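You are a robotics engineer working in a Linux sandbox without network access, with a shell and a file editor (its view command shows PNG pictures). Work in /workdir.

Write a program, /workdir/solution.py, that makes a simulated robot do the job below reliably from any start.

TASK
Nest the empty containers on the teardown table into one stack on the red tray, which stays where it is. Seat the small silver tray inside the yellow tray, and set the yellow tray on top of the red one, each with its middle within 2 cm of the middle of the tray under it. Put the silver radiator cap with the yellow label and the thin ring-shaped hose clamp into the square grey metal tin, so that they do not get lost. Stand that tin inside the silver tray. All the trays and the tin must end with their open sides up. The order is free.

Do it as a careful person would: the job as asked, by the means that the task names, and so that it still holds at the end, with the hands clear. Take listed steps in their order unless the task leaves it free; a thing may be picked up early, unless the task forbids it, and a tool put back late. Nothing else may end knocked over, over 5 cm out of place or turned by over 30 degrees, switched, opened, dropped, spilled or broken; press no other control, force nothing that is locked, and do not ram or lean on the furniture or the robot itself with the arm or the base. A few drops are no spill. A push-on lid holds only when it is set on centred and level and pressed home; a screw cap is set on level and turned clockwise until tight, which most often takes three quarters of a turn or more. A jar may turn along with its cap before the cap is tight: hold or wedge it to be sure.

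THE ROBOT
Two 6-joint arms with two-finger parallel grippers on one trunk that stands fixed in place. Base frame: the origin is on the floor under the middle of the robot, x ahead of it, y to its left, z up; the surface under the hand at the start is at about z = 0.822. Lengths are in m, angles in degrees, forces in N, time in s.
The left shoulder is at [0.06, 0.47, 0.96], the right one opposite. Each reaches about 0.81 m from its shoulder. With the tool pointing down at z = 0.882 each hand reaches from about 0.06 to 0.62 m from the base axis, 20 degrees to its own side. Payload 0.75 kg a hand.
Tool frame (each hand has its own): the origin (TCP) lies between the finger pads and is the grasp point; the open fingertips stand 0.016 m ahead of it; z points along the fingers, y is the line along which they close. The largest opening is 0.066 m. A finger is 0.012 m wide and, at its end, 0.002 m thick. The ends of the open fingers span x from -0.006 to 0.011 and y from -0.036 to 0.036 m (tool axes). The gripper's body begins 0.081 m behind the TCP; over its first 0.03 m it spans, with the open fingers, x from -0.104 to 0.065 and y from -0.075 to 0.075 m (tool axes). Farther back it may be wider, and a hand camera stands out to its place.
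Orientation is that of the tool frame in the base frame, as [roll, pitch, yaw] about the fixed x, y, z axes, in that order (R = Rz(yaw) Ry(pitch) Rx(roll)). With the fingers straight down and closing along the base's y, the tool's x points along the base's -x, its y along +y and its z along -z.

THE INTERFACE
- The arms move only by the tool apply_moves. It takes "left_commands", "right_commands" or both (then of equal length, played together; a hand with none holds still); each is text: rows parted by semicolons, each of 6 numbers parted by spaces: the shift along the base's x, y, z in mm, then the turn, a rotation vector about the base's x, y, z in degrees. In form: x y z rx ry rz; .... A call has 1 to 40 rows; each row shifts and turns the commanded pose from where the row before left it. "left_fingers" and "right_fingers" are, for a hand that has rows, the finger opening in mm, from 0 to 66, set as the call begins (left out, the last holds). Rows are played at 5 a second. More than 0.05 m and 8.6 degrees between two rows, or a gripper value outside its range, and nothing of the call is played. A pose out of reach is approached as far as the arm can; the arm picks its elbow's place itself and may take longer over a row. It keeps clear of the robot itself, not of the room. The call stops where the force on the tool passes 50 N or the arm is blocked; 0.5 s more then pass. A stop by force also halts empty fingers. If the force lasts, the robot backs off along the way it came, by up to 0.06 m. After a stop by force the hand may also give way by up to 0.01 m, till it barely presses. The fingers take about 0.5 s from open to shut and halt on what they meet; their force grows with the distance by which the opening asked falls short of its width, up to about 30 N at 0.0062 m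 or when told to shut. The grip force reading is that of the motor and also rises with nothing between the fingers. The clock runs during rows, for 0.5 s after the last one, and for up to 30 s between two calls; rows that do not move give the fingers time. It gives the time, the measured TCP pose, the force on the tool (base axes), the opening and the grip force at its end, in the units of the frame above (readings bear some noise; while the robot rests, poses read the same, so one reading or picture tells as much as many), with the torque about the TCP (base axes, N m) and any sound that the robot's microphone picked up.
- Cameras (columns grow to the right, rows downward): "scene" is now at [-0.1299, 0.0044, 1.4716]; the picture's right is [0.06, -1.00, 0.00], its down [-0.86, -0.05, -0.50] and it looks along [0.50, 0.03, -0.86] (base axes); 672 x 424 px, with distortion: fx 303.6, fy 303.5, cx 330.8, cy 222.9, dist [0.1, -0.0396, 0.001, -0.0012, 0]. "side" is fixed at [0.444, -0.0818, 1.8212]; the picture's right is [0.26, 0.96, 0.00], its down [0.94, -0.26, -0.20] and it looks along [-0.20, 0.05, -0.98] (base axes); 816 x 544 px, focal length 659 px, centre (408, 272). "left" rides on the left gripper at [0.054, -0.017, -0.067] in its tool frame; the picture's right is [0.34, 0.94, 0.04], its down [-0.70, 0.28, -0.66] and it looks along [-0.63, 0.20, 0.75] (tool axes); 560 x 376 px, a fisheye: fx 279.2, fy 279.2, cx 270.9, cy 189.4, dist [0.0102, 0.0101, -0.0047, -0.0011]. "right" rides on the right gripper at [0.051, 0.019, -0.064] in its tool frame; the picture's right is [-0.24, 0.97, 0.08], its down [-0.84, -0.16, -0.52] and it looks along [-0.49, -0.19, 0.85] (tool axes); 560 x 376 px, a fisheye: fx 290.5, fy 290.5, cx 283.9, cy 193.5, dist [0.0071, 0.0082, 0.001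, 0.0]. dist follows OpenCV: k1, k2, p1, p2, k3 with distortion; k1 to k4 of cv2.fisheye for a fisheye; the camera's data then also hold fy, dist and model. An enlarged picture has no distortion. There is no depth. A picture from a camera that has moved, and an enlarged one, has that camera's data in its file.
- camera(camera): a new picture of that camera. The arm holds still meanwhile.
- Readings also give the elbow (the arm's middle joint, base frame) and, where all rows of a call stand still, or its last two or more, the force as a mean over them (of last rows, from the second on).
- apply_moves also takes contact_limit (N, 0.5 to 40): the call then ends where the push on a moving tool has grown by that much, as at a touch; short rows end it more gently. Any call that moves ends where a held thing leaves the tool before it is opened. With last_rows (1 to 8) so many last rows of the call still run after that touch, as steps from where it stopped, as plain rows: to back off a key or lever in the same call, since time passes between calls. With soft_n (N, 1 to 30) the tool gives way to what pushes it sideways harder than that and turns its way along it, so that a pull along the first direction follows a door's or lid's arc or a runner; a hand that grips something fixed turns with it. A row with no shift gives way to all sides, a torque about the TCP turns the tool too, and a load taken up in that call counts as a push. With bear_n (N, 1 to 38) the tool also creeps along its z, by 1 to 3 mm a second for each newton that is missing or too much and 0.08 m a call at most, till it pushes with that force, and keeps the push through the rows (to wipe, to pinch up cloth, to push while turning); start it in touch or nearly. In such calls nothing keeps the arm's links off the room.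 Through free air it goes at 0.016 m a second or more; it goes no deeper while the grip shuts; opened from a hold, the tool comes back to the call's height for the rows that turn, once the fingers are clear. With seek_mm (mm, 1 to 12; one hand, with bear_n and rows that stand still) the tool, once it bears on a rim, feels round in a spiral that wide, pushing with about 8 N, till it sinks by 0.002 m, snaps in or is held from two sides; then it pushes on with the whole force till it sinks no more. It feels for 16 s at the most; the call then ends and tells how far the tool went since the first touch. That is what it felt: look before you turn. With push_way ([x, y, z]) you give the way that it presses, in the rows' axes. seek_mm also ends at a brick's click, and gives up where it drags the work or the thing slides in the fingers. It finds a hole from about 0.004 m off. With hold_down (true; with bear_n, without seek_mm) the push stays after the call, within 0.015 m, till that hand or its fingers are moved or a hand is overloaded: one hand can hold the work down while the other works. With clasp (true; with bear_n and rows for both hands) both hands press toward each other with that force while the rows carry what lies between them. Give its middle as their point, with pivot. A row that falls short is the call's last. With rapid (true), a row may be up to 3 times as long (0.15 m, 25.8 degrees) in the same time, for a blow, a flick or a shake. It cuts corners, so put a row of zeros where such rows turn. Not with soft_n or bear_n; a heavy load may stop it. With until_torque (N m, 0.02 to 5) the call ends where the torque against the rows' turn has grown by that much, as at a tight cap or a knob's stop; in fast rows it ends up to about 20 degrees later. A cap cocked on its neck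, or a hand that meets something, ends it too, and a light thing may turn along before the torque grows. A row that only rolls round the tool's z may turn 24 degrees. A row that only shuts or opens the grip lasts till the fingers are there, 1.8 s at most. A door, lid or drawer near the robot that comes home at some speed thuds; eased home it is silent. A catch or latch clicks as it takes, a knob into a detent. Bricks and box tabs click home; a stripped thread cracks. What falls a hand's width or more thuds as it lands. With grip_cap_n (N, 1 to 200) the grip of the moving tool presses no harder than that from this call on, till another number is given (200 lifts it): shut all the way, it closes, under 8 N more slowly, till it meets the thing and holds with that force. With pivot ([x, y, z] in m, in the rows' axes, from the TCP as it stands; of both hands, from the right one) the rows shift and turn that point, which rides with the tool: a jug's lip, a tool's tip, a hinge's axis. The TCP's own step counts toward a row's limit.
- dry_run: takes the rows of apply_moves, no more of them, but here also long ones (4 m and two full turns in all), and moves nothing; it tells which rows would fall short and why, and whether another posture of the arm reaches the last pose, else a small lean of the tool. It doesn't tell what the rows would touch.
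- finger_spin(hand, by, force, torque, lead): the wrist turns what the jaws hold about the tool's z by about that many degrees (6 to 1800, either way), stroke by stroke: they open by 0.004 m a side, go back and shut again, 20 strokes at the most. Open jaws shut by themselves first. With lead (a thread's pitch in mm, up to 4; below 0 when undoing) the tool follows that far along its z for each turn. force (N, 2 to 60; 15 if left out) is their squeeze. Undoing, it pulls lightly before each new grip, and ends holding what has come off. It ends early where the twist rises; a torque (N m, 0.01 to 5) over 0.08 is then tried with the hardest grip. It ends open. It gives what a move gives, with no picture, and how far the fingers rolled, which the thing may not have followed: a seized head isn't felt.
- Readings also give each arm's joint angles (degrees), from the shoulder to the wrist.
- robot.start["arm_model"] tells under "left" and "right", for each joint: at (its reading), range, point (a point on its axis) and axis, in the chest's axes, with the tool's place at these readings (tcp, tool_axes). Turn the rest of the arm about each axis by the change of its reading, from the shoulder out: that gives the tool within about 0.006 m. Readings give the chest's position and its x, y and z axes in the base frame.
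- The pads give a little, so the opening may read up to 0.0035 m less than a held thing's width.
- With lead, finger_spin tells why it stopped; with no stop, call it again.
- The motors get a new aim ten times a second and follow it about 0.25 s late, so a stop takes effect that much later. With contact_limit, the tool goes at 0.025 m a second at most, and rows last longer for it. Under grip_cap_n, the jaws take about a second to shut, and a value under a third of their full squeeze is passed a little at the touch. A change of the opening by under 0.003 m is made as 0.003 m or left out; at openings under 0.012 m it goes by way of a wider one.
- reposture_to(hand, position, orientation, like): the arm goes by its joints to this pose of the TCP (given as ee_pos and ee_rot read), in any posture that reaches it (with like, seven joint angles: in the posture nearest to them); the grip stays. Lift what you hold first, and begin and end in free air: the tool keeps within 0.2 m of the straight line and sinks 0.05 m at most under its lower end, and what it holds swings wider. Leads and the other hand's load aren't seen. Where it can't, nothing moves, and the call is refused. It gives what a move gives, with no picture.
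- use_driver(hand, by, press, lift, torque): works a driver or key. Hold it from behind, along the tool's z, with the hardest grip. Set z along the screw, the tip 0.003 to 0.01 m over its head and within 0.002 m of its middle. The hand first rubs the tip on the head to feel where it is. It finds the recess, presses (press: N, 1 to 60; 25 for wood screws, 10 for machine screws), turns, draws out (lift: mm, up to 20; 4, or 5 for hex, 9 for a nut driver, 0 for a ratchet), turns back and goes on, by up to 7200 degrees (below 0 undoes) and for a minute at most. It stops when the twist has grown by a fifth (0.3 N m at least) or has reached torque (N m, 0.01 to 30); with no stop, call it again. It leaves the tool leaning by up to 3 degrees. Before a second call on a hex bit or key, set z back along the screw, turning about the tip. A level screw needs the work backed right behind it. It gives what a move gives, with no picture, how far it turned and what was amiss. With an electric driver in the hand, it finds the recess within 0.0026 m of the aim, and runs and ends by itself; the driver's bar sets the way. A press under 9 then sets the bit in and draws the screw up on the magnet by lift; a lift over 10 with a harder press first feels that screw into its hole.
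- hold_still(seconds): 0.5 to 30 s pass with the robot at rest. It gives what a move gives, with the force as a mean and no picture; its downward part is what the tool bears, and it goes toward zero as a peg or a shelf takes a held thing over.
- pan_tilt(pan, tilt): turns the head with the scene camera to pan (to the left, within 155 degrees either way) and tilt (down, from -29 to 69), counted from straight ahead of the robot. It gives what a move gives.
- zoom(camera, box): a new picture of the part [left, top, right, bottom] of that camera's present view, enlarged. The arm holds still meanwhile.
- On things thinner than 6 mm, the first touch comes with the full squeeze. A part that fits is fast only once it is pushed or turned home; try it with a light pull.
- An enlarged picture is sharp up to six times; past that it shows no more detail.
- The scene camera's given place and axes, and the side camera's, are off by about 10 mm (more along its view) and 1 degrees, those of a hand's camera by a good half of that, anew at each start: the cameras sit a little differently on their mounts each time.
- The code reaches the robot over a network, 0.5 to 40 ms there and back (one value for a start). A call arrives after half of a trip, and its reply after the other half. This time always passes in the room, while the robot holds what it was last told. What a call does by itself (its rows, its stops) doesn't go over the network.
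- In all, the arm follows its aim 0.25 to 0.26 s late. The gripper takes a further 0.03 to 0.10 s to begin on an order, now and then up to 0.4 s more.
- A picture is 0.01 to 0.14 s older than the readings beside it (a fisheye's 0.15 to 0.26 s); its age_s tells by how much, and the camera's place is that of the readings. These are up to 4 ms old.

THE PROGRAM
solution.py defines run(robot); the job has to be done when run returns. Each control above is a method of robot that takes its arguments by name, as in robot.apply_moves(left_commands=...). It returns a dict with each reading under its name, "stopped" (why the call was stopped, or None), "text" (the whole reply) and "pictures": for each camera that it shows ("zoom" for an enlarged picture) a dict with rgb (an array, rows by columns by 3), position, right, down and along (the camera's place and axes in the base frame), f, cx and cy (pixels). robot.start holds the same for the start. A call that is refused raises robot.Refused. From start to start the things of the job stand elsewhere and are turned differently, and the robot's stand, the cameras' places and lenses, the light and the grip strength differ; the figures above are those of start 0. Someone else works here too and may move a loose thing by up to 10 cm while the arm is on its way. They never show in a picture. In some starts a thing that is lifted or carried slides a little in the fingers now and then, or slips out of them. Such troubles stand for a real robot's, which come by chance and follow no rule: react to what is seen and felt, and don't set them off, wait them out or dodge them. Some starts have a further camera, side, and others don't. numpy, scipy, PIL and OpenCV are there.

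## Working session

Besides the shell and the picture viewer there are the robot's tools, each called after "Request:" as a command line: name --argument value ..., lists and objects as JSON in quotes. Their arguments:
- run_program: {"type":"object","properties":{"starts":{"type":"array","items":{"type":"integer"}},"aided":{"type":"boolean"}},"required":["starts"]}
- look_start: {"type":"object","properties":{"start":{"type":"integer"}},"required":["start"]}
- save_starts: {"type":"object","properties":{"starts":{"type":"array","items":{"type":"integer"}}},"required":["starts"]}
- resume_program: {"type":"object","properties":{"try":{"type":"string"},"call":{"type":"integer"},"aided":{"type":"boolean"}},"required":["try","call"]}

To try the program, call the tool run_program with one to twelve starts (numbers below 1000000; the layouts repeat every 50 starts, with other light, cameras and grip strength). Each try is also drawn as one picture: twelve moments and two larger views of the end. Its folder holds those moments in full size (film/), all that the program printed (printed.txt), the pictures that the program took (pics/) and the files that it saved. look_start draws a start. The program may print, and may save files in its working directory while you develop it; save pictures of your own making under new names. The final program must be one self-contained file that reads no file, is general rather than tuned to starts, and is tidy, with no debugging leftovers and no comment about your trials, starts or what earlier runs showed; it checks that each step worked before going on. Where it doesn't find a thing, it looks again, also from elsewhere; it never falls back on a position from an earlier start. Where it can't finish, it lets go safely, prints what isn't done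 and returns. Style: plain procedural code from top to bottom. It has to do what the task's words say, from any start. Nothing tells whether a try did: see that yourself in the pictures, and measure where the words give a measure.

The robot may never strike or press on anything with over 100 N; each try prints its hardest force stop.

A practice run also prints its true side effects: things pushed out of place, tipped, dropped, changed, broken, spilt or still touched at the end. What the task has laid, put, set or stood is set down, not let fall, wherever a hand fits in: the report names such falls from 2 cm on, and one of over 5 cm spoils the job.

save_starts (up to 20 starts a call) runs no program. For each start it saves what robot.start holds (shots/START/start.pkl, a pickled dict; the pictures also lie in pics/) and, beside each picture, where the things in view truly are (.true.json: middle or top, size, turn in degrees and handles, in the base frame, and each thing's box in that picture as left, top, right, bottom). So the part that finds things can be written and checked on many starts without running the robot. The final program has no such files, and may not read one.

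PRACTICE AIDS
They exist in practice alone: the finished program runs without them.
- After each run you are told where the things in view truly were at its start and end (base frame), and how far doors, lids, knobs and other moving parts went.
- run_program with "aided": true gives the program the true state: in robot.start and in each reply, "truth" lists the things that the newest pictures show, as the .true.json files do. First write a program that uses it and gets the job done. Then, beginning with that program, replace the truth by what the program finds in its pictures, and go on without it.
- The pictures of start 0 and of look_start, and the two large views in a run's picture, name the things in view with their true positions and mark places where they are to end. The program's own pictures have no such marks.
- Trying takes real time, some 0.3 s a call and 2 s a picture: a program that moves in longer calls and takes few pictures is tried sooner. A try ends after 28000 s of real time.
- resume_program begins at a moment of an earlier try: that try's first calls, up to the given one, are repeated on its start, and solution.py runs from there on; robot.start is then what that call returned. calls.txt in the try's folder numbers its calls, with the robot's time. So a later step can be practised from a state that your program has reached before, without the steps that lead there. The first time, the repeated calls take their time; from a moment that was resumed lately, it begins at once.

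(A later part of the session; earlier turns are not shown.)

```bash
cd /workdir && ls && cat build.sh && cat src/e_world.py
```

```text
a.txt
an_mv.py
an_mv2.py
b.txt
build.sh
dev.py
ed.py
errs.pkl
exp_base.py
exp_mv.py
geo.py
inj_cap.py
inj_hold.py
inj_parts.py
inj_sag.py
inj_survey.py
inj_wedge.py
jobs
mont.py
pics
runs
shots
solution.py
solution_final_v1.py
src
src_old
src_v1
src_v2
src_v3
src_v4
src_v5
src_v6
src_v7
src_v8
st.py
start0
summ.py
t1.py
t10.py
t11.py
t12.py
t13.py
t14.py
t15.py
t16.py
t17.py
t18.py
t2.py
t20.py
t21.py
t22.py
t23.py
t24.py
t25.py
t26.py
t27.pkl
t27.py
t28.pkl
t28.py
t29.py
t3.py
t30.py
t31.py
t32.py
t33.py
t34.py
t35.py
t36.py
t37.py
t38.py
t38_0.pkl
t38_1.pkl
t39.py
t4.py
t40.py
t40_0.pkl
t40_1.pkl
t41.py
t42.py
t43.py
t44.py
t5.py
t6.py
t7.py
t8.py
t8b.py
t9.pkl
t9.py
tr.sh
trace.py
v
cd /workdir; cat src/*.py > solution.py; [ "$1" = final ] || cat trace.py >> solution.py; [ -n "$1" -a -f "$1" ] && cat $1 >> solution.py; python3 -c "import solution" && wc -l solution.py

# ---------------------------------------------------------------------------------------------
# The table as the scene camera shows it. job.poses holds the things whose place is known, and
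# job.clutter how high other things may stand on each cell of a map (below zero off the table).
# ---------------------------------------------------------------------------------------------

CELL = 2 * MM
MAP_X, MAP_Y = np.arange(0.15, 0.9, CELL), np.arange(-0.7, 0.7, CELL)
TABLE_GUESS = 0.822
WIDE, CLOSE = 2.6, 5.5


def aim_head(job, pan, tilt):
    job.robot.pan_tilt(pan=pan, tilt=tilt)
    job.scene = make_view(job.robot.camera(camera="scene")["pictures"]["scene"])


def zoom_on(job, point, factor):
    half = job.scene.size / (2 * factor)
    middle = np.clip(project(job.scene, placed(inv(job.levelling), point[None]))[0], half, job.scene.size - half)
    box = [int(value) for value in (*(middle - half), *(middle + half))]
    view = make_view(job.robot.zoom(camera="scene", box=box)["pictures"]["zoom"])
    view.pose = job.levelling @ view.pose
    return view


def overview(job):
    """Three views that cover the table, always of the same parts of the scene camera's picture."""
    middles = placed(job.levelling, grid([0.47], [0.3, -0.35, 0]) + TABLE_GUESS * UP)
    views = [zoom_on(job, middle, WIDE) for middle in middles]
    for view, first in zip(views, job.first_views):
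        same = abs(cv2.GaussianBlur(view.image - first.image, (0, 0), 2)).max(2) < 12
        view.stillness = cv2.distanceTransform(np.uint8(same), cv2.DIST_L2, 3).clip(0, 1000)
    return views


def body_of(name, pose, margin=0.0):
    return pose @ SHAPES[name].core, SHAPES[name].blocks, margin


def screens(job, name):
    """The bodies that may hide this thing from a camera."""
    bodies = [body_of(other, pose) for other, pose in job.poses.items() if other != name]
    for hand in job.hands:
        bodies.append((tool_pose(job, hand), hand_blocks(read_opening(job.readings, hand)), 0))
        if hand.load not in (None, name):
            bodies.append(body_of(hand.load, load_pose(job, hand), MM))
    return bodies


def is_in_tin(job, name):
    if name not in PARTS or name not in job.poses or "tin" not in job.poses:
        return False
    middle = placed(job.poses[name], SHAPES[name].size[None] * UP / 2)
    return distance_to(job.poses["tin"], outer_block(SHAPES["tin"]), middle)[0] < WALL


def settle(job, name, view):
    """Makes the pose level and exact in height where a metal thing stands flat on a known face."""
    pose, faces = job.poses[name], [job.table]
    for other, under in job.poses.items():
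        size = SHAPES[other].size
        if (abs((inv(under) @ pose)[:2, 3]) < size[:2] / 2).all():
            if SHAPES[name].size[0] < 0.9 * size[0]:
                faces.append(under[2, 3] + WALL)
            elif other == BASES.get(name):
                faces.append(under[2, 3] + size[2])
    nearest = min(faces, key=lambda height: abs(height - pose[2, 3]))
    flat = tilt_of(pose) < 6 * DEG and abs(nearest - pose[2, 3]) < 0.025
    if flat and SHAPES[name].metal and not is_in_tin(job, name):
        face, height = max(height for height in faces if height < nearest + 1.5 * WALL), SHAPES[name].size[2]
        eye = view.pose[:3, 3]
        ray = pose[:3, 3] + height * pose[:3, 2] - eye
        job.poses[name] = level(*(eye + ray * (face + height - eye[2]) / ray[2] - height * UP), yaw_of(pose))


def note_place(job, name, fit):
    """A part is handled as it lies, while a container keeps its upright shape."""
    SHAPES[name] = fit.shape if name in PARTS else WAYS[name][0]
    job.poses[name] = fit.pose @ fit.shape.core @ inv(SHAPES[name].core)


def close_fit(job, name, shape, guess, share):
    """A close view of the thing near the guessed pose, and the best fit in it; the guess is favoured."""
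    bodies = screens(job, name)
    view = zoom_on(job, guess[:3, 3] + shape.size[2] / 2 * UP, CLOSE if shape.metal else 0.85 * CLOSE)
    near = best_of([vetted(view, track(view, shape, guess, doubt, bodies), share)
                    for doubt in (spread(3, 3, 1, 2), spread(12, 12, 5, 5))])
    other = best_of([fit for way in WAYS[name] for fit in search(view, way, guess[:3, 3], 0.02, bodies, share)])
    fuller = other.match * len(other.points) > near.match * len(near.points)
    return view, other if other.match > near.match and (fuller or near.match <= FOUND) else near


def best_sighting(sightings):
    """The best of these pairs of a view and a fit."""
    return max(sightings, key=lambda pair: pair[1].match, default=(None, best_of([])))


def search_table(job, name, views):
    """Looks for the thing upright on the table, then in any way and on other things; checks each guess up close."""
    bodies, checked = screens(job, name), []
    for shapes, rises in ((WAYS[name][:1], [0]), (WAYS[name], [0, 0.04, 0.08])):
        guesses = [fit for view, shape, rise in product(views, shapes, rises)
                   for fit in search(view, shape, np.array([0.45, 0, job.table + rise]), 0.7, bodies, MOSTLY)]
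        for _ in range(5):
            guess = best_of(guesses)
            if not guess.match:
                break
            checked.append(close_fit(job, name, guess.shape, guess.pose, MOSTLY))
            if checked[-1][1].match > SURE:
                return checked[-1]
            guesses = [other for other in guesses if miss_of(other.pose, guess.pose) > 0.03]
    return best_sighting(checked)


def locate(job, name):
    """Tells whether the scene camera finds the thing: first where it should be, and in doubt anywhere."""
    sightings = [close_fit(job, name, SHAPES[name], job.poses[name], PARTLY)] if name in job.poses else []
    if best_sighting(sightings)[1].match <= FOUND or name in job.setbacks:
        sightings.append(search_table(job, name, overview(job)))
    view, fit = best_sighting(sightings)
    if fit.match > FOUND:
        note_place(job, name, fit)
        settle(job, name, view)
    return fit.match > FOUND


def morph(image, operation, radius):
    return cv2.morphologyEx(image, operation, cv2.getStructuringElement(cv2.MORPH_ELLIPSE, (2 * radius + 1,) * 2))


def map_clutter(job, views):
    """Maps what is neither bare table nor a known thing, and how high it can be at the most."""
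    cells = (grid(MAP_X, MAP_Y) + job.table * UP).reshape(len(MAP_X), len(MAP_Y), 3)
    top = np.zeros(cells.shape, np.float32)
    for view in views:
        pixels = project(view, cells)
        top = np.where(in_picture(view, pixels)[..., None], sample(view.image, pixels), top)
    bodies = [(pose, outer_block(SHAPES[name]), 4 * MM) for name, pose in job.poses.items()]
    known = hidden(views[0], cells.reshape(-1, 3), bodies).reshape(cells.shape[:2])
    known = morph(np.uint8(known), cv2.MORPH_DILATE, 3) > 0
    tone = np.log(morph(top, cv2.MORPH_CLOSE, 3) + 10)
    tone -= np.median(tone[(morph(np.uint8(known), cv2.MORPH_DILATE, 20) > 0) & ~known], 0)
    light = tone.mean(2)
    odd = (morph(light, cv2.MORPH_GRADIENT, 1) > 0.15) | (norm(tone - light[..., None], axis=2) > 0.16)
    odd = (odd | (light > 0.45) | (light < -0.6)) & ~known
    regions = cv2.connectedComponents(np.uint8((morph(np.uint8(odd), cv2.MORPH_CLOSE, 7) == 0) | known))[1]
    covered = morph(np.uint8(~np.isin(regions, regions[known])), cv2.MORPH_OPEN, 2) > 0
    ahead = abs(MAP_Y) < 0.35
    front_edge = np.polyval(np.polyfit(MAP_Y[ahead], MAP_X[covered.argmin(0)][ahead], 1), MAP_Y)
    gaps = np.min([distance_to(pose, blocks, cells.reshape(-1, 3)) for pose, blocks, _ in bodies], 0)
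    beside_clutter = morph(np.uint8(covered & (cells[..., 0] > front_edge + 0.03)), cv2.MORPH_DILATE, 20) > 0
    covered |= known & beside_clutter & (gaps.reshape(known.shape) > 0.015)
    job.clutter = np.zeros(known.shape)
    eye, column = views[0].pose[:3, 3], covered
    for height in np.arange(0, 0.14, 0.01):
        column = column & map_values(covered, eye + (cells - eye) / (1 - height / (eye[2] - job.table)))
        job.clutter += 0.01 * column
    job.clutter[cells[..., 0] < front_edge + 0.01] = -1


def map_values(values, points):
    rows = np.clip((points[..., 0] - MAP_X[0]) / CELL + 0.5, 0, len(MAP_X) - 1).astype(int)
    columns = np.clip((points[..., 1] - MAP_Y[0]) / CELL + 0.5, 0, len(MAP_Y) - 1).astype(int)
    return values[rows, columns]


def survey(job):
    """Finds the things, and takes the table's plane and the things' exact sizes from their feet."""
    views = job.first_views = overview(job)
    for name in SHAPES:
        fit = search_table(job, name, views)[1]
        if fit.match > FOUND:
            note_place(job, name, fit)
    if len(job.poses) < 3:
        raise Trouble("the things are not in view")
    feet = np.array([pose[:3, 3] for pose in job.poses.values()])
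    middle = feet.mean(0)
    x_slope, y_slope = np.linalg.lstsq(np.r_[(feet - middle)[:, :2], 0.15 * np.eye(2)],
                                       np.r_[(feet - middle)[:, 2], 0, 0], rcond=None)[0]
    job.table = middle[2]
    job.levelling = frame(middle, (-y_slope, x_slope, 0)) @ frame(-middle)
    for view in views:
        view.pose = job.levelling @ view.pose
    eye = views[0].pose[:3, 3]
    for name, foot in zip(job.poses, placed(job.levelling, feet)):
        scale = (job.table - eye[2]) / (foot[2] - eye[2])
        job.poses[name] = level(*(eye + scale * (foot - eye)), yaw_of(job.poses[name]))
        for shape in WAYS[name]:
            for lengths in (shape.size, shape.blocks, shape.edges[:, :2], shape.core[:3, 3]):
                lengths *= scale
    map_clutter(job, views)
```

```bash
cd /workdir && wc -l src/* && cat src/a_geometry.py src/b_*.py src/c_*.py
```

```text
   92 src/a_geometry.py
  181 src/b_shapes.py
  244 src/c_vision.py
  132 src/d_arm.py
  192 src/e_world.py
  165 src/f_plan.py
  319 src/g_act.py
  101 src/h_run.py
 1426 total
"""Puts the cap and the clamp into the tin and nests the trays and the tin on the red tray.

Things are found by fitting edge models to the pictures. Each one is moved by a planned grip and
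steered by the cameras. After every move the robot looks again, and does next whatever is not yet
as it should be.
"""
from contextlib import suppress
from functools import cache
from itertools import product
from types import SimpleNamespace

import cv2
import numpy as np
from scipy.spatial.transform import Rotation

MM = 0.001
DEG = np.pi / 180
inv = np.linalg.inv
norm = np.linalg.norm


# ---------------------------------------------------------------------------------------------
# Poses are 4 x 4 matrices; most helpers also take stacks of them. A step is a shift and a
# rotation vector in base axes, and a doubt is the covariance of a step.
# ---------------------------------------------------------------------------------------------

def frame(position=(0, 0, 0), turn=(0, 0, 0)):
    """The pose with this position and rotation vector."""
    position, turn = np.broadcast_arrays(np.asarray(position, float), np.asarray(turn, float))
    stack = position.shape[:-1]
    pose = np.tile(np.eye(4), stack + (1, 1))
    pose[..., :3, :3] = Rotation.from_rotvec(turn.reshape(-1, 3).copy()).as_matrix().reshape(stack + (3, 3))
    pose[..., :3, 3] = position
    return pose


def level(x, y, z, yaw):
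    """An upright pose."""
    x, y, z, yaw = np.broadcast_arrays(x, y, z, yaw)
    return frame(np.stack([x, y, z], -1), np.stack([0 * yaw, 0 * yaw, yaw], -1))


def placed(pose, points):
    return points @ np.swapaxes(pose[..., :3, :3], -1, -2) + pose[..., None, :3, 3]


def raised(pose, height):
    return level(0, 0, height, 0) @ pose


def yaw_of(pose):
    return np.arctan2(pose[..., 1, 0], pose[..., 0, 0])


def tilt_of(pose):
    return np.arccos(np.clip(pose[..., 2, 2], -1, 1))


def miss_of(pose, wanted):
    return norm((pose - wanted)[:3, 3])


def nudged(pose, step):
    """The pose shifted by step[:3] and turned about its own origin by step[3:]."""
    step = np.asarray(step, float)
    result = frame(turn=step[..., 3:]) @ pose
    result[..., :3, 3] = pose[..., :3, 3] + step[..., :3]
    return result


def step_between(first, second):
    """The step that nudges the first pose into the second."""
    turn = Rotation.from_matrix(second[:3, :3] @ first[:3, :3].T).as_rotvec()
    return np.r_[second[:3, 3] - first[:3, 3], turn]


def straight(first, second, count=9):
    """Poses along the straight way from the first pose to the second."""
    return nudged(first, np.linspace(0, 1, count)[:, None] * step_between(first, second))


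def spread(across, up, tilt, yaw):
    """A doubt, from standard deviations in millimetres and degrees."""
    return np.diag(np.square([across * MM, across * MM, up * MM, tilt * DEG, tilt * DEG, yaw * DEG]))


def lever(first, second):
    """Turns a small step of the first pose into that of a second pose which is fixed to it."""
    result = np.eye(6)
    result[:3, 3:] = np.cross(second[:3, 3] - first[:3, 3], np.eye(3))
    return result


# ---------------------------------------------------------------------------------------------
# Shapes. A thing's origin is the middle of its foot. Its "blocks" (lowest and highest corner, in
# the frame "core") fill its body. Its "edges" are short pieces, each of seven vectors: the middle,
# half of the run, the normals of the two faces that meet there, a way across the edge, how far a
# glare may shift it that way, and the mix of red, green and blue that grows along that way (all
# zero where any change counts). It looks the same again after a turn by its "period", and the
# fingertips take it at the height "tips". Shapes are drawn up in millimetres.
# ---------------------------------------------------------------------------------------------

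UP = np.array([0.0, 0.0, 1.0])
ANY = np.zeros(3)
BRIGHT = np.ones(3) / 3
RED = np.array([0.5, -0.5, 0.0])
YELLOW = np.array([0.0, 0.6, -0.6])
WALL = 4 * MM


def edge(start, end, faces, way, mix, piece=9, glare=0):
    count = max(1, round(norm(end - start) / piece))
    half = (end - start) / (2 * count)
    return [[(start + (2 * i + 1) * half) * MM, half * MM, *faces, way, way * glare * MM, mix] for i in range(count)]


def rectangle(half_x, half_y, z):
    return np.array([[half_x, half_y, z], [-half_x, half_y, z], [-half_x, -half_y, z], [half_x, -half_y, z]])


def circle(radius, z):
    angle = np.arange(24) * 15 * DEG
    return np.stack([radius * np.cos(angle), radius * np.sin(angle), np.full(24, z)], 1)


def sides(loop):
    """Start, end and outward normal of each side of an anticlockwise loop."""
    return [(a, b, np.cross(b - a, UP) / norm(b - a)) for a, b in zip(loop, np.roll(loop, -1, 0))]


def brink(loop, flat, mix):
    """Edges between a flat face and its walls; they count only where they are in silhouette."""
    return [e for a, b, out in sides(loop) for e in edge(a, b, (flat, out), -flat - out, mix)]


def uprights(loop, height, mix, piece=9):
    walls = sides(loop)
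    return [e for (a, _, out), (_, _, before) in zip(walls, walls[-1:] + walls)
            for e in edge(a, a + height * UP, (out, before), -out - before, mix, piece)]


def border(loop, mix, piece=9, glare=0):
    """Edges round a patch that has more of the mix; they show from anywhere above."""
    return [e for a, b, out in sides(loop) for e in edge(a, b, (UP, -UP), -out, mix, piece, glare)]


def make_shape(edges, blocks=(), size=(0, 0, 0), period=360, tips=0, metal=True, hollow=False):
    return SimpleNamespace(edges=np.array(edges), blocks=np.reshape(blocks, (-1, 2, 3)) * MM, core=np.eye(4),
                           size=np.array(size) * MM, period=period * DEG, tips=tips * MM, metal=metal, hollow=hollow)


def container(length, width, height, tips, colour=ANY):
    """An open box: a coloured one shows by its outline, a metal one mainly by its shining rim."""
    x, y, wall = length / 2, width / 2, WALL / MM
    rounding, bevel = 0.25, 0.85
    foot = rectangle(x - rounding, y - rounding, rounding)
    if colour.any():
        edges = brink(rectangle(x - rounding, y - rounding, height - rounding), UP, colour)
    else:
        edges = border(rectangle(x - bevel, y - bevel, height - rounding), BRIGHT)
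        edges += border(rectangle(x - wall + bevel, y - wall + bevel, height - rounding), -BRIGHT, glare=bevel)
    edges += brink(foot, -UP, colour) + uprights(foot, height - 2 * rounding, colour)
    blocks = [[-x, -y, 0, x, y, wall],
              [-x, -y, 0, wall - x, y, height], [x - wall, -y, 0, x, y, height],
              [-x, -y, 0, x, wall - y, height], [-x, y - wall, 0, x, y, height]]
    period = 90 if length == width else 180
    return make_shape(edges, blocks, (length, width, height), period, tips, metal=not colour.any(), hollow=True)


def radiator_cap():
    """A disc with a label and two ears, standing on its plug."""
    edges = border(circle(19.9, 24.1), ANY) + border(rectangle(13, 6, 25.5), 2 * YELLOW, 4)
    edges += border(circle(21.3, 12.6), ANY) + uprights(circle(21.8, 13.5), 8, ANY, 3)
    edges += border(circle(13, 0), ANY) + uprights(circle(13, 1), 10, ANY, 3)
    edges += [e for e in border(rectangle(31.4, 7.4, 21.3), ANY, 4.5) if abs(e[0][0]) > 24 * MM]
    blocks = [[-32, -8, 17, 32, 8, 21], [-19, -10, 13, 19, 10, 24], [-10, -19, 13, 10, 19, 24],
              [-15, -15, 13, 15, 15, 24], [-10, -10, 0, 10, 10, 13]]
    return make_shape(edges, blocks, (66, 45, 26), 180, 11)


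def hose_clamp():
    """A ring with a shining rim; its screw lies toward +x."""
    edges = border(circle(19.9, 12), BRIGHT) + border(circle(18.4, 12), -BRIGHT) + brink(circle(19.9, 0), -UP, ANY)
    edges += [e for e in border(rectangle(3, 12, 8.5) + [23.5, 2.5, 0], BRIGHT, 3) if e[0][0] > 21 * MM]
    return make_shape(edges, [20, -10, 2, 26, 14, 9], (40, 40, 12), 360, 3)


def ways_to_lie(shape, *ways):
    """The upright shape, and one for each other way: angles about x, y and z, and the fingertips' height."""
    shapes = [shape]
    for *angles, tips in ways:
        core = frame(turn=Rotation.from_euler("XYZ", angles, degrees=True).as_rotvec())
        edges = shape.edges.copy()
        edges[:, :6] = edges[:, :6] @ core[:3, :3].T
        core[:3, 3] = *(-core[:2, 2] * shape.size[2] / 2), -edges[:, 0, 2].min()
        edges[:, 0] += core[:3, 3]
        size = np.r_[shape.size[:2], edges[:, 0, 2].max()]
        shapes.append(SimpleNamespace(edges=edges, blocks=shape.blocks.copy(), core=core, size=size,
                                      period=2 * np.pi, tips=tips * MM, metal=shape.metal, hollow=shape.hollow))
    return shapes


WAYS = {
    "red tray": ways_to_lie(container(200, 140, 40, 11, RED)),
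    "yellow tray": ways_to_lie(container(200, 140, 40, 11, YELLOW), (17, 0, 0, 0), (0, 13, 0, 0)),
    "silver tray": ways_to_lie(container(130, 100, 28, 10), (23, 0, 0, 0), (0, 19, 0, 0)),
    "tin": ways_to_lie(container(80, 80, 70, 46), (24, 0, 0, 0), (62, 0, 0, 0), (90, 0, 0, 0)),
    "cap": ways_to_lie(radiator_cap(), (180, 0, 0, 4), (56, 0, -28, 4), (56, 0, 0, 4), (56, 0, 28, 4)),
    "clamp": ways_to_lie(hose_clamp()),
}
SHAPES = {name: shapes[0] for name, shapes in WAYS.items()}
PARTS = ("cap", "clamp")
BASES = {"cap": "tin", "clamp": "tin", "yellow tray": "red tray", "silver tray": "yellow tray", "tin": "silver tray"}
FINGERTIP = np.array([4.4, 0, 16]) * MM


def is_tipped(shape):
    return abs(shape.core[2, 2]) < 0.99


def outer_block(shape):
    return shape.size * [[[-0.5, -0.5, 0], [0.5, 0.5, 1]]]


def distance_to(pose, blocks, points):
    """How far each point is from the nearest block; inside one, it is below zero."""
    local = placed(inv(pose), points)[:, None]
    gaps = np.maximum(blocks[:, 0] - local, local - blocks[:, 1])
    return (norm(np.maximum(gaps, 0), axis=-1) + np.minimum(gaps.max(-1), 0)).min(1)


def finger_section(opening, back):
    """Corners of the +y finger this far back from its tip, in the tool frame."""
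    front, rear = 9.4 + 0.203 * back, -0.6 - 0.351 * back
    inner, outer = opening / 2 + 0.13 + 0.093 * back, opening / 2 + 1.72 + 0.423 * min(back, 55)
    if back > 50:
        front = 31
    return np.array([[x, y, 16 - back] for x, y in ((front, inner), (front, outer), (rear, outer), (rear, inner))])


def hand_blocks(opening):
    """Blocks that fill the gripper's body and its fingers, at an opening in millimetres."""
    blocks = [[[-104, -75, -250], [65, 75, -81]]]
    for back in range(0, 96, 8):
        corners = np.r_[finger_section(opening, back), finger_section(opening, back + 8)]
        blocks += [[side.min(0), side.max(0)] for side in (corners, corners * [1, -1, 1])]
    return np.array(blocks) * MM


@cache
def hand_balls(opening):
    """Middles and radii of balls that cover the fingers, the hand's camera and the body's underside."""
    balls = [[52, y, -66, 20] for y in (-18, 18)]
    balls += [[x, y, -91, 14] for x, y in product(range(-96, 64, 17), range(-68, 69, 17))]
    balls += [[-96, y, -108, 14] for y in range(-68, 69, 17)]
    for back, mirror in product(range(0, 96, 6), (1, -1)):
        corners = finger_section(opening, back) * [1, mirror, 1]
        balls += [[*point, 0] for point in (*corners, corners[1:3].mean(0))]
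    return np.array(balls) * MM


def finger_shape(opening):
    """The outline of both fingers' ends."""
    edges = []
    for mirror in (1, -1):
        tip, root = (finger_section(opening, back) * [1, mirror, 1] for back in (0, 40))
        faces = mirror * np.cross(root - tip, np.roll(root, -1, 0) - root)
        faces /= norm(faces, axis=1, keepdims=True)
        for k in range(4):
            edges += edge(tip[k], root[k], (faces[k - 1], faces[k]), -faces[k - 1] - faces[k], -BRIGHT, 4.3)
            edges += edge(tip[k], tip[(k + 1) % 4], (UP, faces[k]), -UP - faces[k], -BRIGHT, 2)
    return make_shape(edges)


# ---------------------------------------------------------------------------------------------
# Pictures, and fitting shapes to them. A view's "stillness" is each pixel's distance from the
# nearest change since the survey: a thing that has moved is looked for only near changes.
# A fit holds a shape (None where too little of it is in view), its pose, the points of its edges
# in view, how well they match (0 to 1), and the information that the picture gives about the
# pose (an inverse doubt).
# ---------------------------------------------------------------------------------------------

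FAINT, LIKELY, FOUND, SURE = 0.3, 0.4, 0.5, 0.6
PARTLY, MOSTLY = 0.25, 0.7


def make_view(picture):
    pose = frame(picture["position"])
    pose[:3, :3] = Rotation.from_matrix(np.transpose([picture[k] for k in ("right", "down", "along")])).as_matrix()
    image = cv2.GaussianBlur(picture["rgb"].astype(np.float32), (0, 0), 0.6)
    return SimpleNamespace(pose=pose, image=image, size=np.array(image.shape[1::-1]), maps={},
                           focal=np.array([picture["f"], picture.get("fy", picture["f"])]),
                           centre=np.array([picture["cx"], picture["cy"]]),
                           model=picture.get("model"), dist=picture.get("dist"),
                           stillness=np.zeros(image.shape[:2], np.float32))


def project(view, points):
    """The pixels at which points of the base frame show."""
    local = (points - view.pose[:3, 3]) @ view.pose[:3, :3]
    radius, depth = np.hypot(local[..., 0], local[..., 1]) + 1e-9, local[..., 2]
    if view.model == "fisheye":
        angle = np.arctan2(radius, depth)
        scale = angle * np.polyval([*view.dist[::-1], 1], np.minimum(angle, 1.3) ** 2) / radius
    else:
        scale = 1 / np.maximum(depth, MM)
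        if view.model == "radial":
            scale = scale * np.polyval([view.dist[1], view.dist[0], 1], (radius * scale) ** 2)
    return view.focal * local[..., :2] * scale[..., None] + view.centre


def in_picture(view, pixels):
    inside = ((pixels > 3) & (pixels < view.size - 4)).all(-1)
    if view.model == "fisheye":
        inside &= norm((pixels - view.centre) / view.focal, axis=-1) < 1.05
    return inside


def hidden(view, points, bodies):
    """Which points the bodies (pose, blocks, margin) hide from the camera."""
    result = np.zeros(len(points), bool)
    for pose, blocks, margin in bodies:
        start = placed(inv(pose), points)[:, None]
        way = (inv(pose) @ view.pose)[:3, 3] - start + 1e-12
        low, high = (blocks[:, 0] - margin - start) / way, (blocks[:, 1] + margin - start) / way
        enter, leave = np.minimum(low, high).max(-1), np.maximum(low, high).min(-1)
        result |= ((leave > np.maximum(enter, 0)) & (leave < 1)).any(1)
    return result


def facing_edges(view, shape, pose):
    """The edges that would show if the thing were alone in the picture."""
    to_eye = (inv(pose) @ view.pose)[:3, 3] - shape.edges[:, 0]
    edges = shape.edges[(to_eye * shape.edges[:, 2]).sum(1) * (to_eye * shape.edges[:, 3]).sum(1) < 0]
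    return edges[~hidden(view, placed(pose, edges[:, 0]), [(pose @ shape.core, shape.blocks, -0.8 * MM)])]


def visible_edges(view, shape, pose, bodies):
    edges = facing_edges(view, shape, pose)
    middles = placed(pose, edges[:, 0])
    return edges[~hidden(view, middles, bodies) & in_picture(view, project(view, middles))]


def drawn_edges(view, edges, pose):
    """Middle, half run and way across of each edge, in pixels."""
    middle = project(view, placed(pose, edges[:, 0]))
    run = project(view, placed(pose, edges[:, 0] + edges[:, 1])) - middle
    normal = run[:, ::-1] * [1, -1] / (norm(run, axis=1, keepdims=True) + 1e-9)
    way = project(view, placed(pose, edges[:, 0] + MM * edges[:, 4])) - middle
    return middle, run, np.where((way * normal).sum(1, keepdims=True) < 0, -normal, normal)


def sample(image, pixels):
    flat = pixels.reshape(len(pixels), -1, 2).astype(np.float32)
    values = cv2.remap(image, flat, None, cv2.INTER_LINEAR, borderMode=cv2.BORDER_REPLICATE)
    return values.reshape(pixels.shape[:-1] + image.shape[2:])


def changes_across(view, edges, pose, reach):
    """Offsets and strengths (0 to 1) of the picture's sharp changes within reach pixels of each edge."""
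    middle, run, normal = drawn_edges(view, edges, pose)
    across = np.arange(-reach - 1, reach + 1.1, 0.5)
    along = np.linspace(-0.85, 0.85, 7)[:, None] * run[:, None]
    pixels = (middle[:, None] + across[:, None] * normal[:, None])[:, :, None] + along[:, None]
    profile = sample(view.image, pixels).mean(2)
    slope = (profile[:, 2:] - profile[:, :-2]) / (profile.mean((1, 2), keepdims=True) + 20)
    mix = edges[:, None, 6]
    slope = np.where(mix.any(2), np.maximum((slope * mix).sum(2), 0), norm(slope, axis=2) / 3 ** 0.5)
    before, here, after = slope[:, :-2], slope[:, 1:-1], slope[:, 2:]
    peak = (here > before) & (here >= after)
    offsets = across[2:-2] + 0.25 * peak * (after - before) / np.maximum(2 * here - before - after, 1e-9)
    faint = np.maximum(0.035, 0.3 * here.max(1, keepdims=True))
    return middle, normal, offsets, peak * here ** 2 / (here ** 2 + faint ** 2)


def least_edges(shape):
    return 12 if shape.metal else 6


def no_fit(pose):
    return SimpleNamespace(shape=None, pose=pose, points=[], match=0.0, information=np.zeros((6, 6)))


def best_of(fits):
    return max(fits, key=lambda fit: fit.match, default=no_fit(np.eye(4)))


def refine(view, shape, pose, expected, doubt, bodies):
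    """Draws the pose onto the nearest edges in the picture, held to the expected pose within the doubt."""
    for slack in (4, 2, 1, 0.7):
        edges = visible_edges(view, shape, pose, bodies)
        if len(edges) < least_edges(shape):
            return no_fit(expected)
        middle, normal, offsets, strength = changes_across(view, edges, pose, 3 * slack + 1)
        for _ in range(4):
            nearby = nudged(pose, np.r_[np.zeros((1, 6)), 1e-5 * np.eye(6)])
            moved = ((project(view, placed(nearby, edges[:, 0])) - middle) * normal).sum(-1)
            slopes = (moved[1:] - moved[0]).T / 1e-5
            misses = offsets - moved[0][:, None]
            pull = strength * np.exp(-0.5 * (misses / slack) ** 2)
            miss, weight = misses[np.arange(len(edges)), pull.argmax(1)], pull.max(1)
            information = slopes.T @ (weight[:, None] * slopes)
            gradient = slopes.T @ (weight * miss) - inv(doubt) @ step_between(expected, pose)
            pose = nudged(pose, np.linalg.solve(information + inv(doubt), gradient))
    points = placed(pose, edges[:, 0])
    glare = ((project(view, placed(pose, edges[:, 0] + edges[:, 5])) - project(view, points)) * normal).sum(1)
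    misses -= misses.clip(0, glare[:, None])
    match = (strength * np.exp(-0.5 * (misses / slack) ** 2)).max(1).mean()
    return SimpleNamespace(shape=shape, pose=pose, points=points, match=match, information=information)


def change_maps(view, mix, slack):
    """Nearness (0 to 255) to a sharp rise in the mix, one map for each of 16 directions."""
    if (mix, slack) in view.maps:
        return view.maps[mix, slack]
    if slack:
        disc = cv2.getStructuringElement(cv2.MORPH_ELLIPSE, (2 * slack + 1, 2 * slack + 1))
        maps = [cv2.GaussianBlur(cv2.dilate(sharp, disc), (0, 0), 0.6 * slack) for sharp in change_maps(view, mix, 0)]
    else:
        image = view.image @ np.float32(mix if any(mix) else BRIGHT)
        light = cv2.blur(view.image @ np.float32(BRIGHT), (9, 9)) + 20
        slope, angle = cv2.cartToPolar(*(cv2.Sobel(image, -1, *order) / (8 * light) for order in ((1, 0), (0, 1))))
        strength = 255 * slope ** 2 / (slope ** 2 + 0.05 ** 2)
        shares = np.cos(np.arange(256) * np.pi / 128 - np.arange(16)[:, None] * np.pi / 8).astype(np.float32)
        shares = (np.maximum(shares, 0) if any(mix) else shares) ** 6
        direction = np.round(angle * 128 / np.pi).astype(int) % 256
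        maps = [cv2.blur(np.uint8(strength * share[direction]), (3, 3)) for share in shares]
    view.maps[mix, slack] = np.array(maps)
    return view.maps[mix, slack]


def rough_match(view, edges, pose, pixels, slack):
    """How well the edges, turned much as at the pose, match at each set of pixels."""
    normal = drawn_edges(view, edges, pose)[2]
    direction = np.round(np.arctan2(normal[:, 1], normal[:, 0]) * 8 / np.pi).astype(int) % 16
    columns, rows = ((pixels[..., k] + 0.5).clip(0, view.size[k] - 1).astype(int) for k in (0, 1))
    total = 0
    for mix in set(map(tuple, edges[:, 6])):
        these = (edges[:, 6] == mix).all(1)
        total += change_maps(view, mix, slack)[direction[these], rows[:, these], columns[:, these]].sum(1)
    return total / (255 * len(edges))


def track(view, shape, expected, doubt, bodies=()):
    """The best fit of the shape within two or three standard deviations of the expected pose."""
    edges = visible_edges(view, shape, expected, bodies)
    if len(edges) < least_edges(shape):
        return no_fit(expected)
    random, root = np.random.default_rng(0), np.linalg.cholesky(doubt).T
    steps = random.normal(size=(4000, 6))
    for slack, jitter in ((5, 0.25), (3, 0.1), (2, 0.04), (2, 0)):
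        matches = [rough_match(view, edges, expected, project(view, placed(batch, edges[:, 0])), slack)
                   for batch in np.split(nudged(expected, steps @ root), len(steps) // 500)]
        best = steps[np.argsort(0.003 * (steps ** 2).sum(1) - np.concatenate(matches))[:100]]
        steps = np.repeat(best, 15, 0) + jitter * random.normal(size=(1500, 6))
    view.maps.clear()
    starts = [expected, *nudged(expected, best[:60:15] @ root)]
    return best_of([refine(view, shape, start, expected, doubt, bodies) for start in starts])


def fit_bias(view, shape, pose):
    """The doubt that is left in the best of fits: most of all in how far away a shining thing is."""
    ray = np.r_[(pose - view.pose)[:3, 3], 0, 0, 0]
    ray *= norm(ray) / 0.25
    return ((1.2 if shape.metal else 0.4) * MM / shape.size[0]) ** 2 * (np.outer(ray, ray) + spread(60, 60, 130, 60))


def vetted(view, fit, share):
    """Marks a fit down where it may well be a chance likeness.

    That is where a container hides its open side, under this share of the thing shows, the picture
    has not changed, only parallel edges match, or metal looks coloured.
    """
    if fit.shape:
        pixels, eye = project(view, fit.points), (inv(fit.pose @ fit.shape.core) @ view.pose)[:3, 3]
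        fit.match *= not fit.shape.hollow or eye[2] > 0.25 * norm(eye)
        fit.match *= in_picture(view, project(view, placed(fit.pose, fit.shape.edges[:, 0]))).mean()
        fit.match *= min(1, len(pixels) / (share * len(facing_edges(view, fit.shape, fit.pose)) + 1))
        fit.match *= np.median(sample(view.stillness, pixels)) < 4
        colours, strengths = sample(view.image, pixels), np.linalg.eigvalsh(fit.information[:3, :3]) + 1
        if is_tipped(fit.shape):
            fit.match *= min(1, 5 * strengths[1] / strengths[2]) * (tilt_of(fit.pose) < 20 * DEG)
        elif fit.shape.metal and np.median(colours.min(1) / (colours.max(1) + 1)) < 0.5:
            fit.match *= 0.5
    return fit


def grid(x_values, y_values):
    return np.array([[x, y, 0] for x, y in product(x_values, y_values)])


def search(view, shape, middle, reach, bodies, share):
    """The best fits of the shape, turned any way, that stand level with the middle and within reach of it."""
    pixel = norm(middle - view.pose[:3, 3]) / view.focal[0]
    count = int(np.ceil(reach / 0.05))
    tiles = np.linspace(-reach, reach, 2 * count + 1)[1::2]
    inside = np.arange(-reach / count, reach / count, 4 * pixel)
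    shifts = grid(inside, inside)
    found = []
    for tile in middle + grid(tiles, tiles):
        pixels = project(view, tile + shifts)
        shown = in_picture(view, pixels) & (sample(view.stillness, pixels) * pixel < shape.size[1] / 2)
        if not shown.any():
            continue
        offsets = pixels[shown] - project(view, tile)
        for pose in level(*tile, np.arange(0, shape.period, 12 * pixel / norm(shape.size[:2]))):
            edges = facing_edges(view, shape, pose)
            merit = rough_match(view, edges, pose, project(view, placed(pose, edges[:, 0])) + offsets[:, None], 3)
            found.append((merit.max(), frame(shifts[shown][merit.argmax()]) @ pose))
    view.maps.clear()
    starts = []
    for _, pose in sorted(found, key=lambda item: -item[0]):
        if len(starts) < 15 and sum(norm((pose - other)[:3, 3]) < 0.02 for other in starts) < 3:
            starts.append(pose)
    doubt = spread(15, 15, 10 if is_tipped(shape) else 1.5, 5)
    return [vetted(view, refine(view, shape, start, start, doubt, bodies), share) for start in starts]
```

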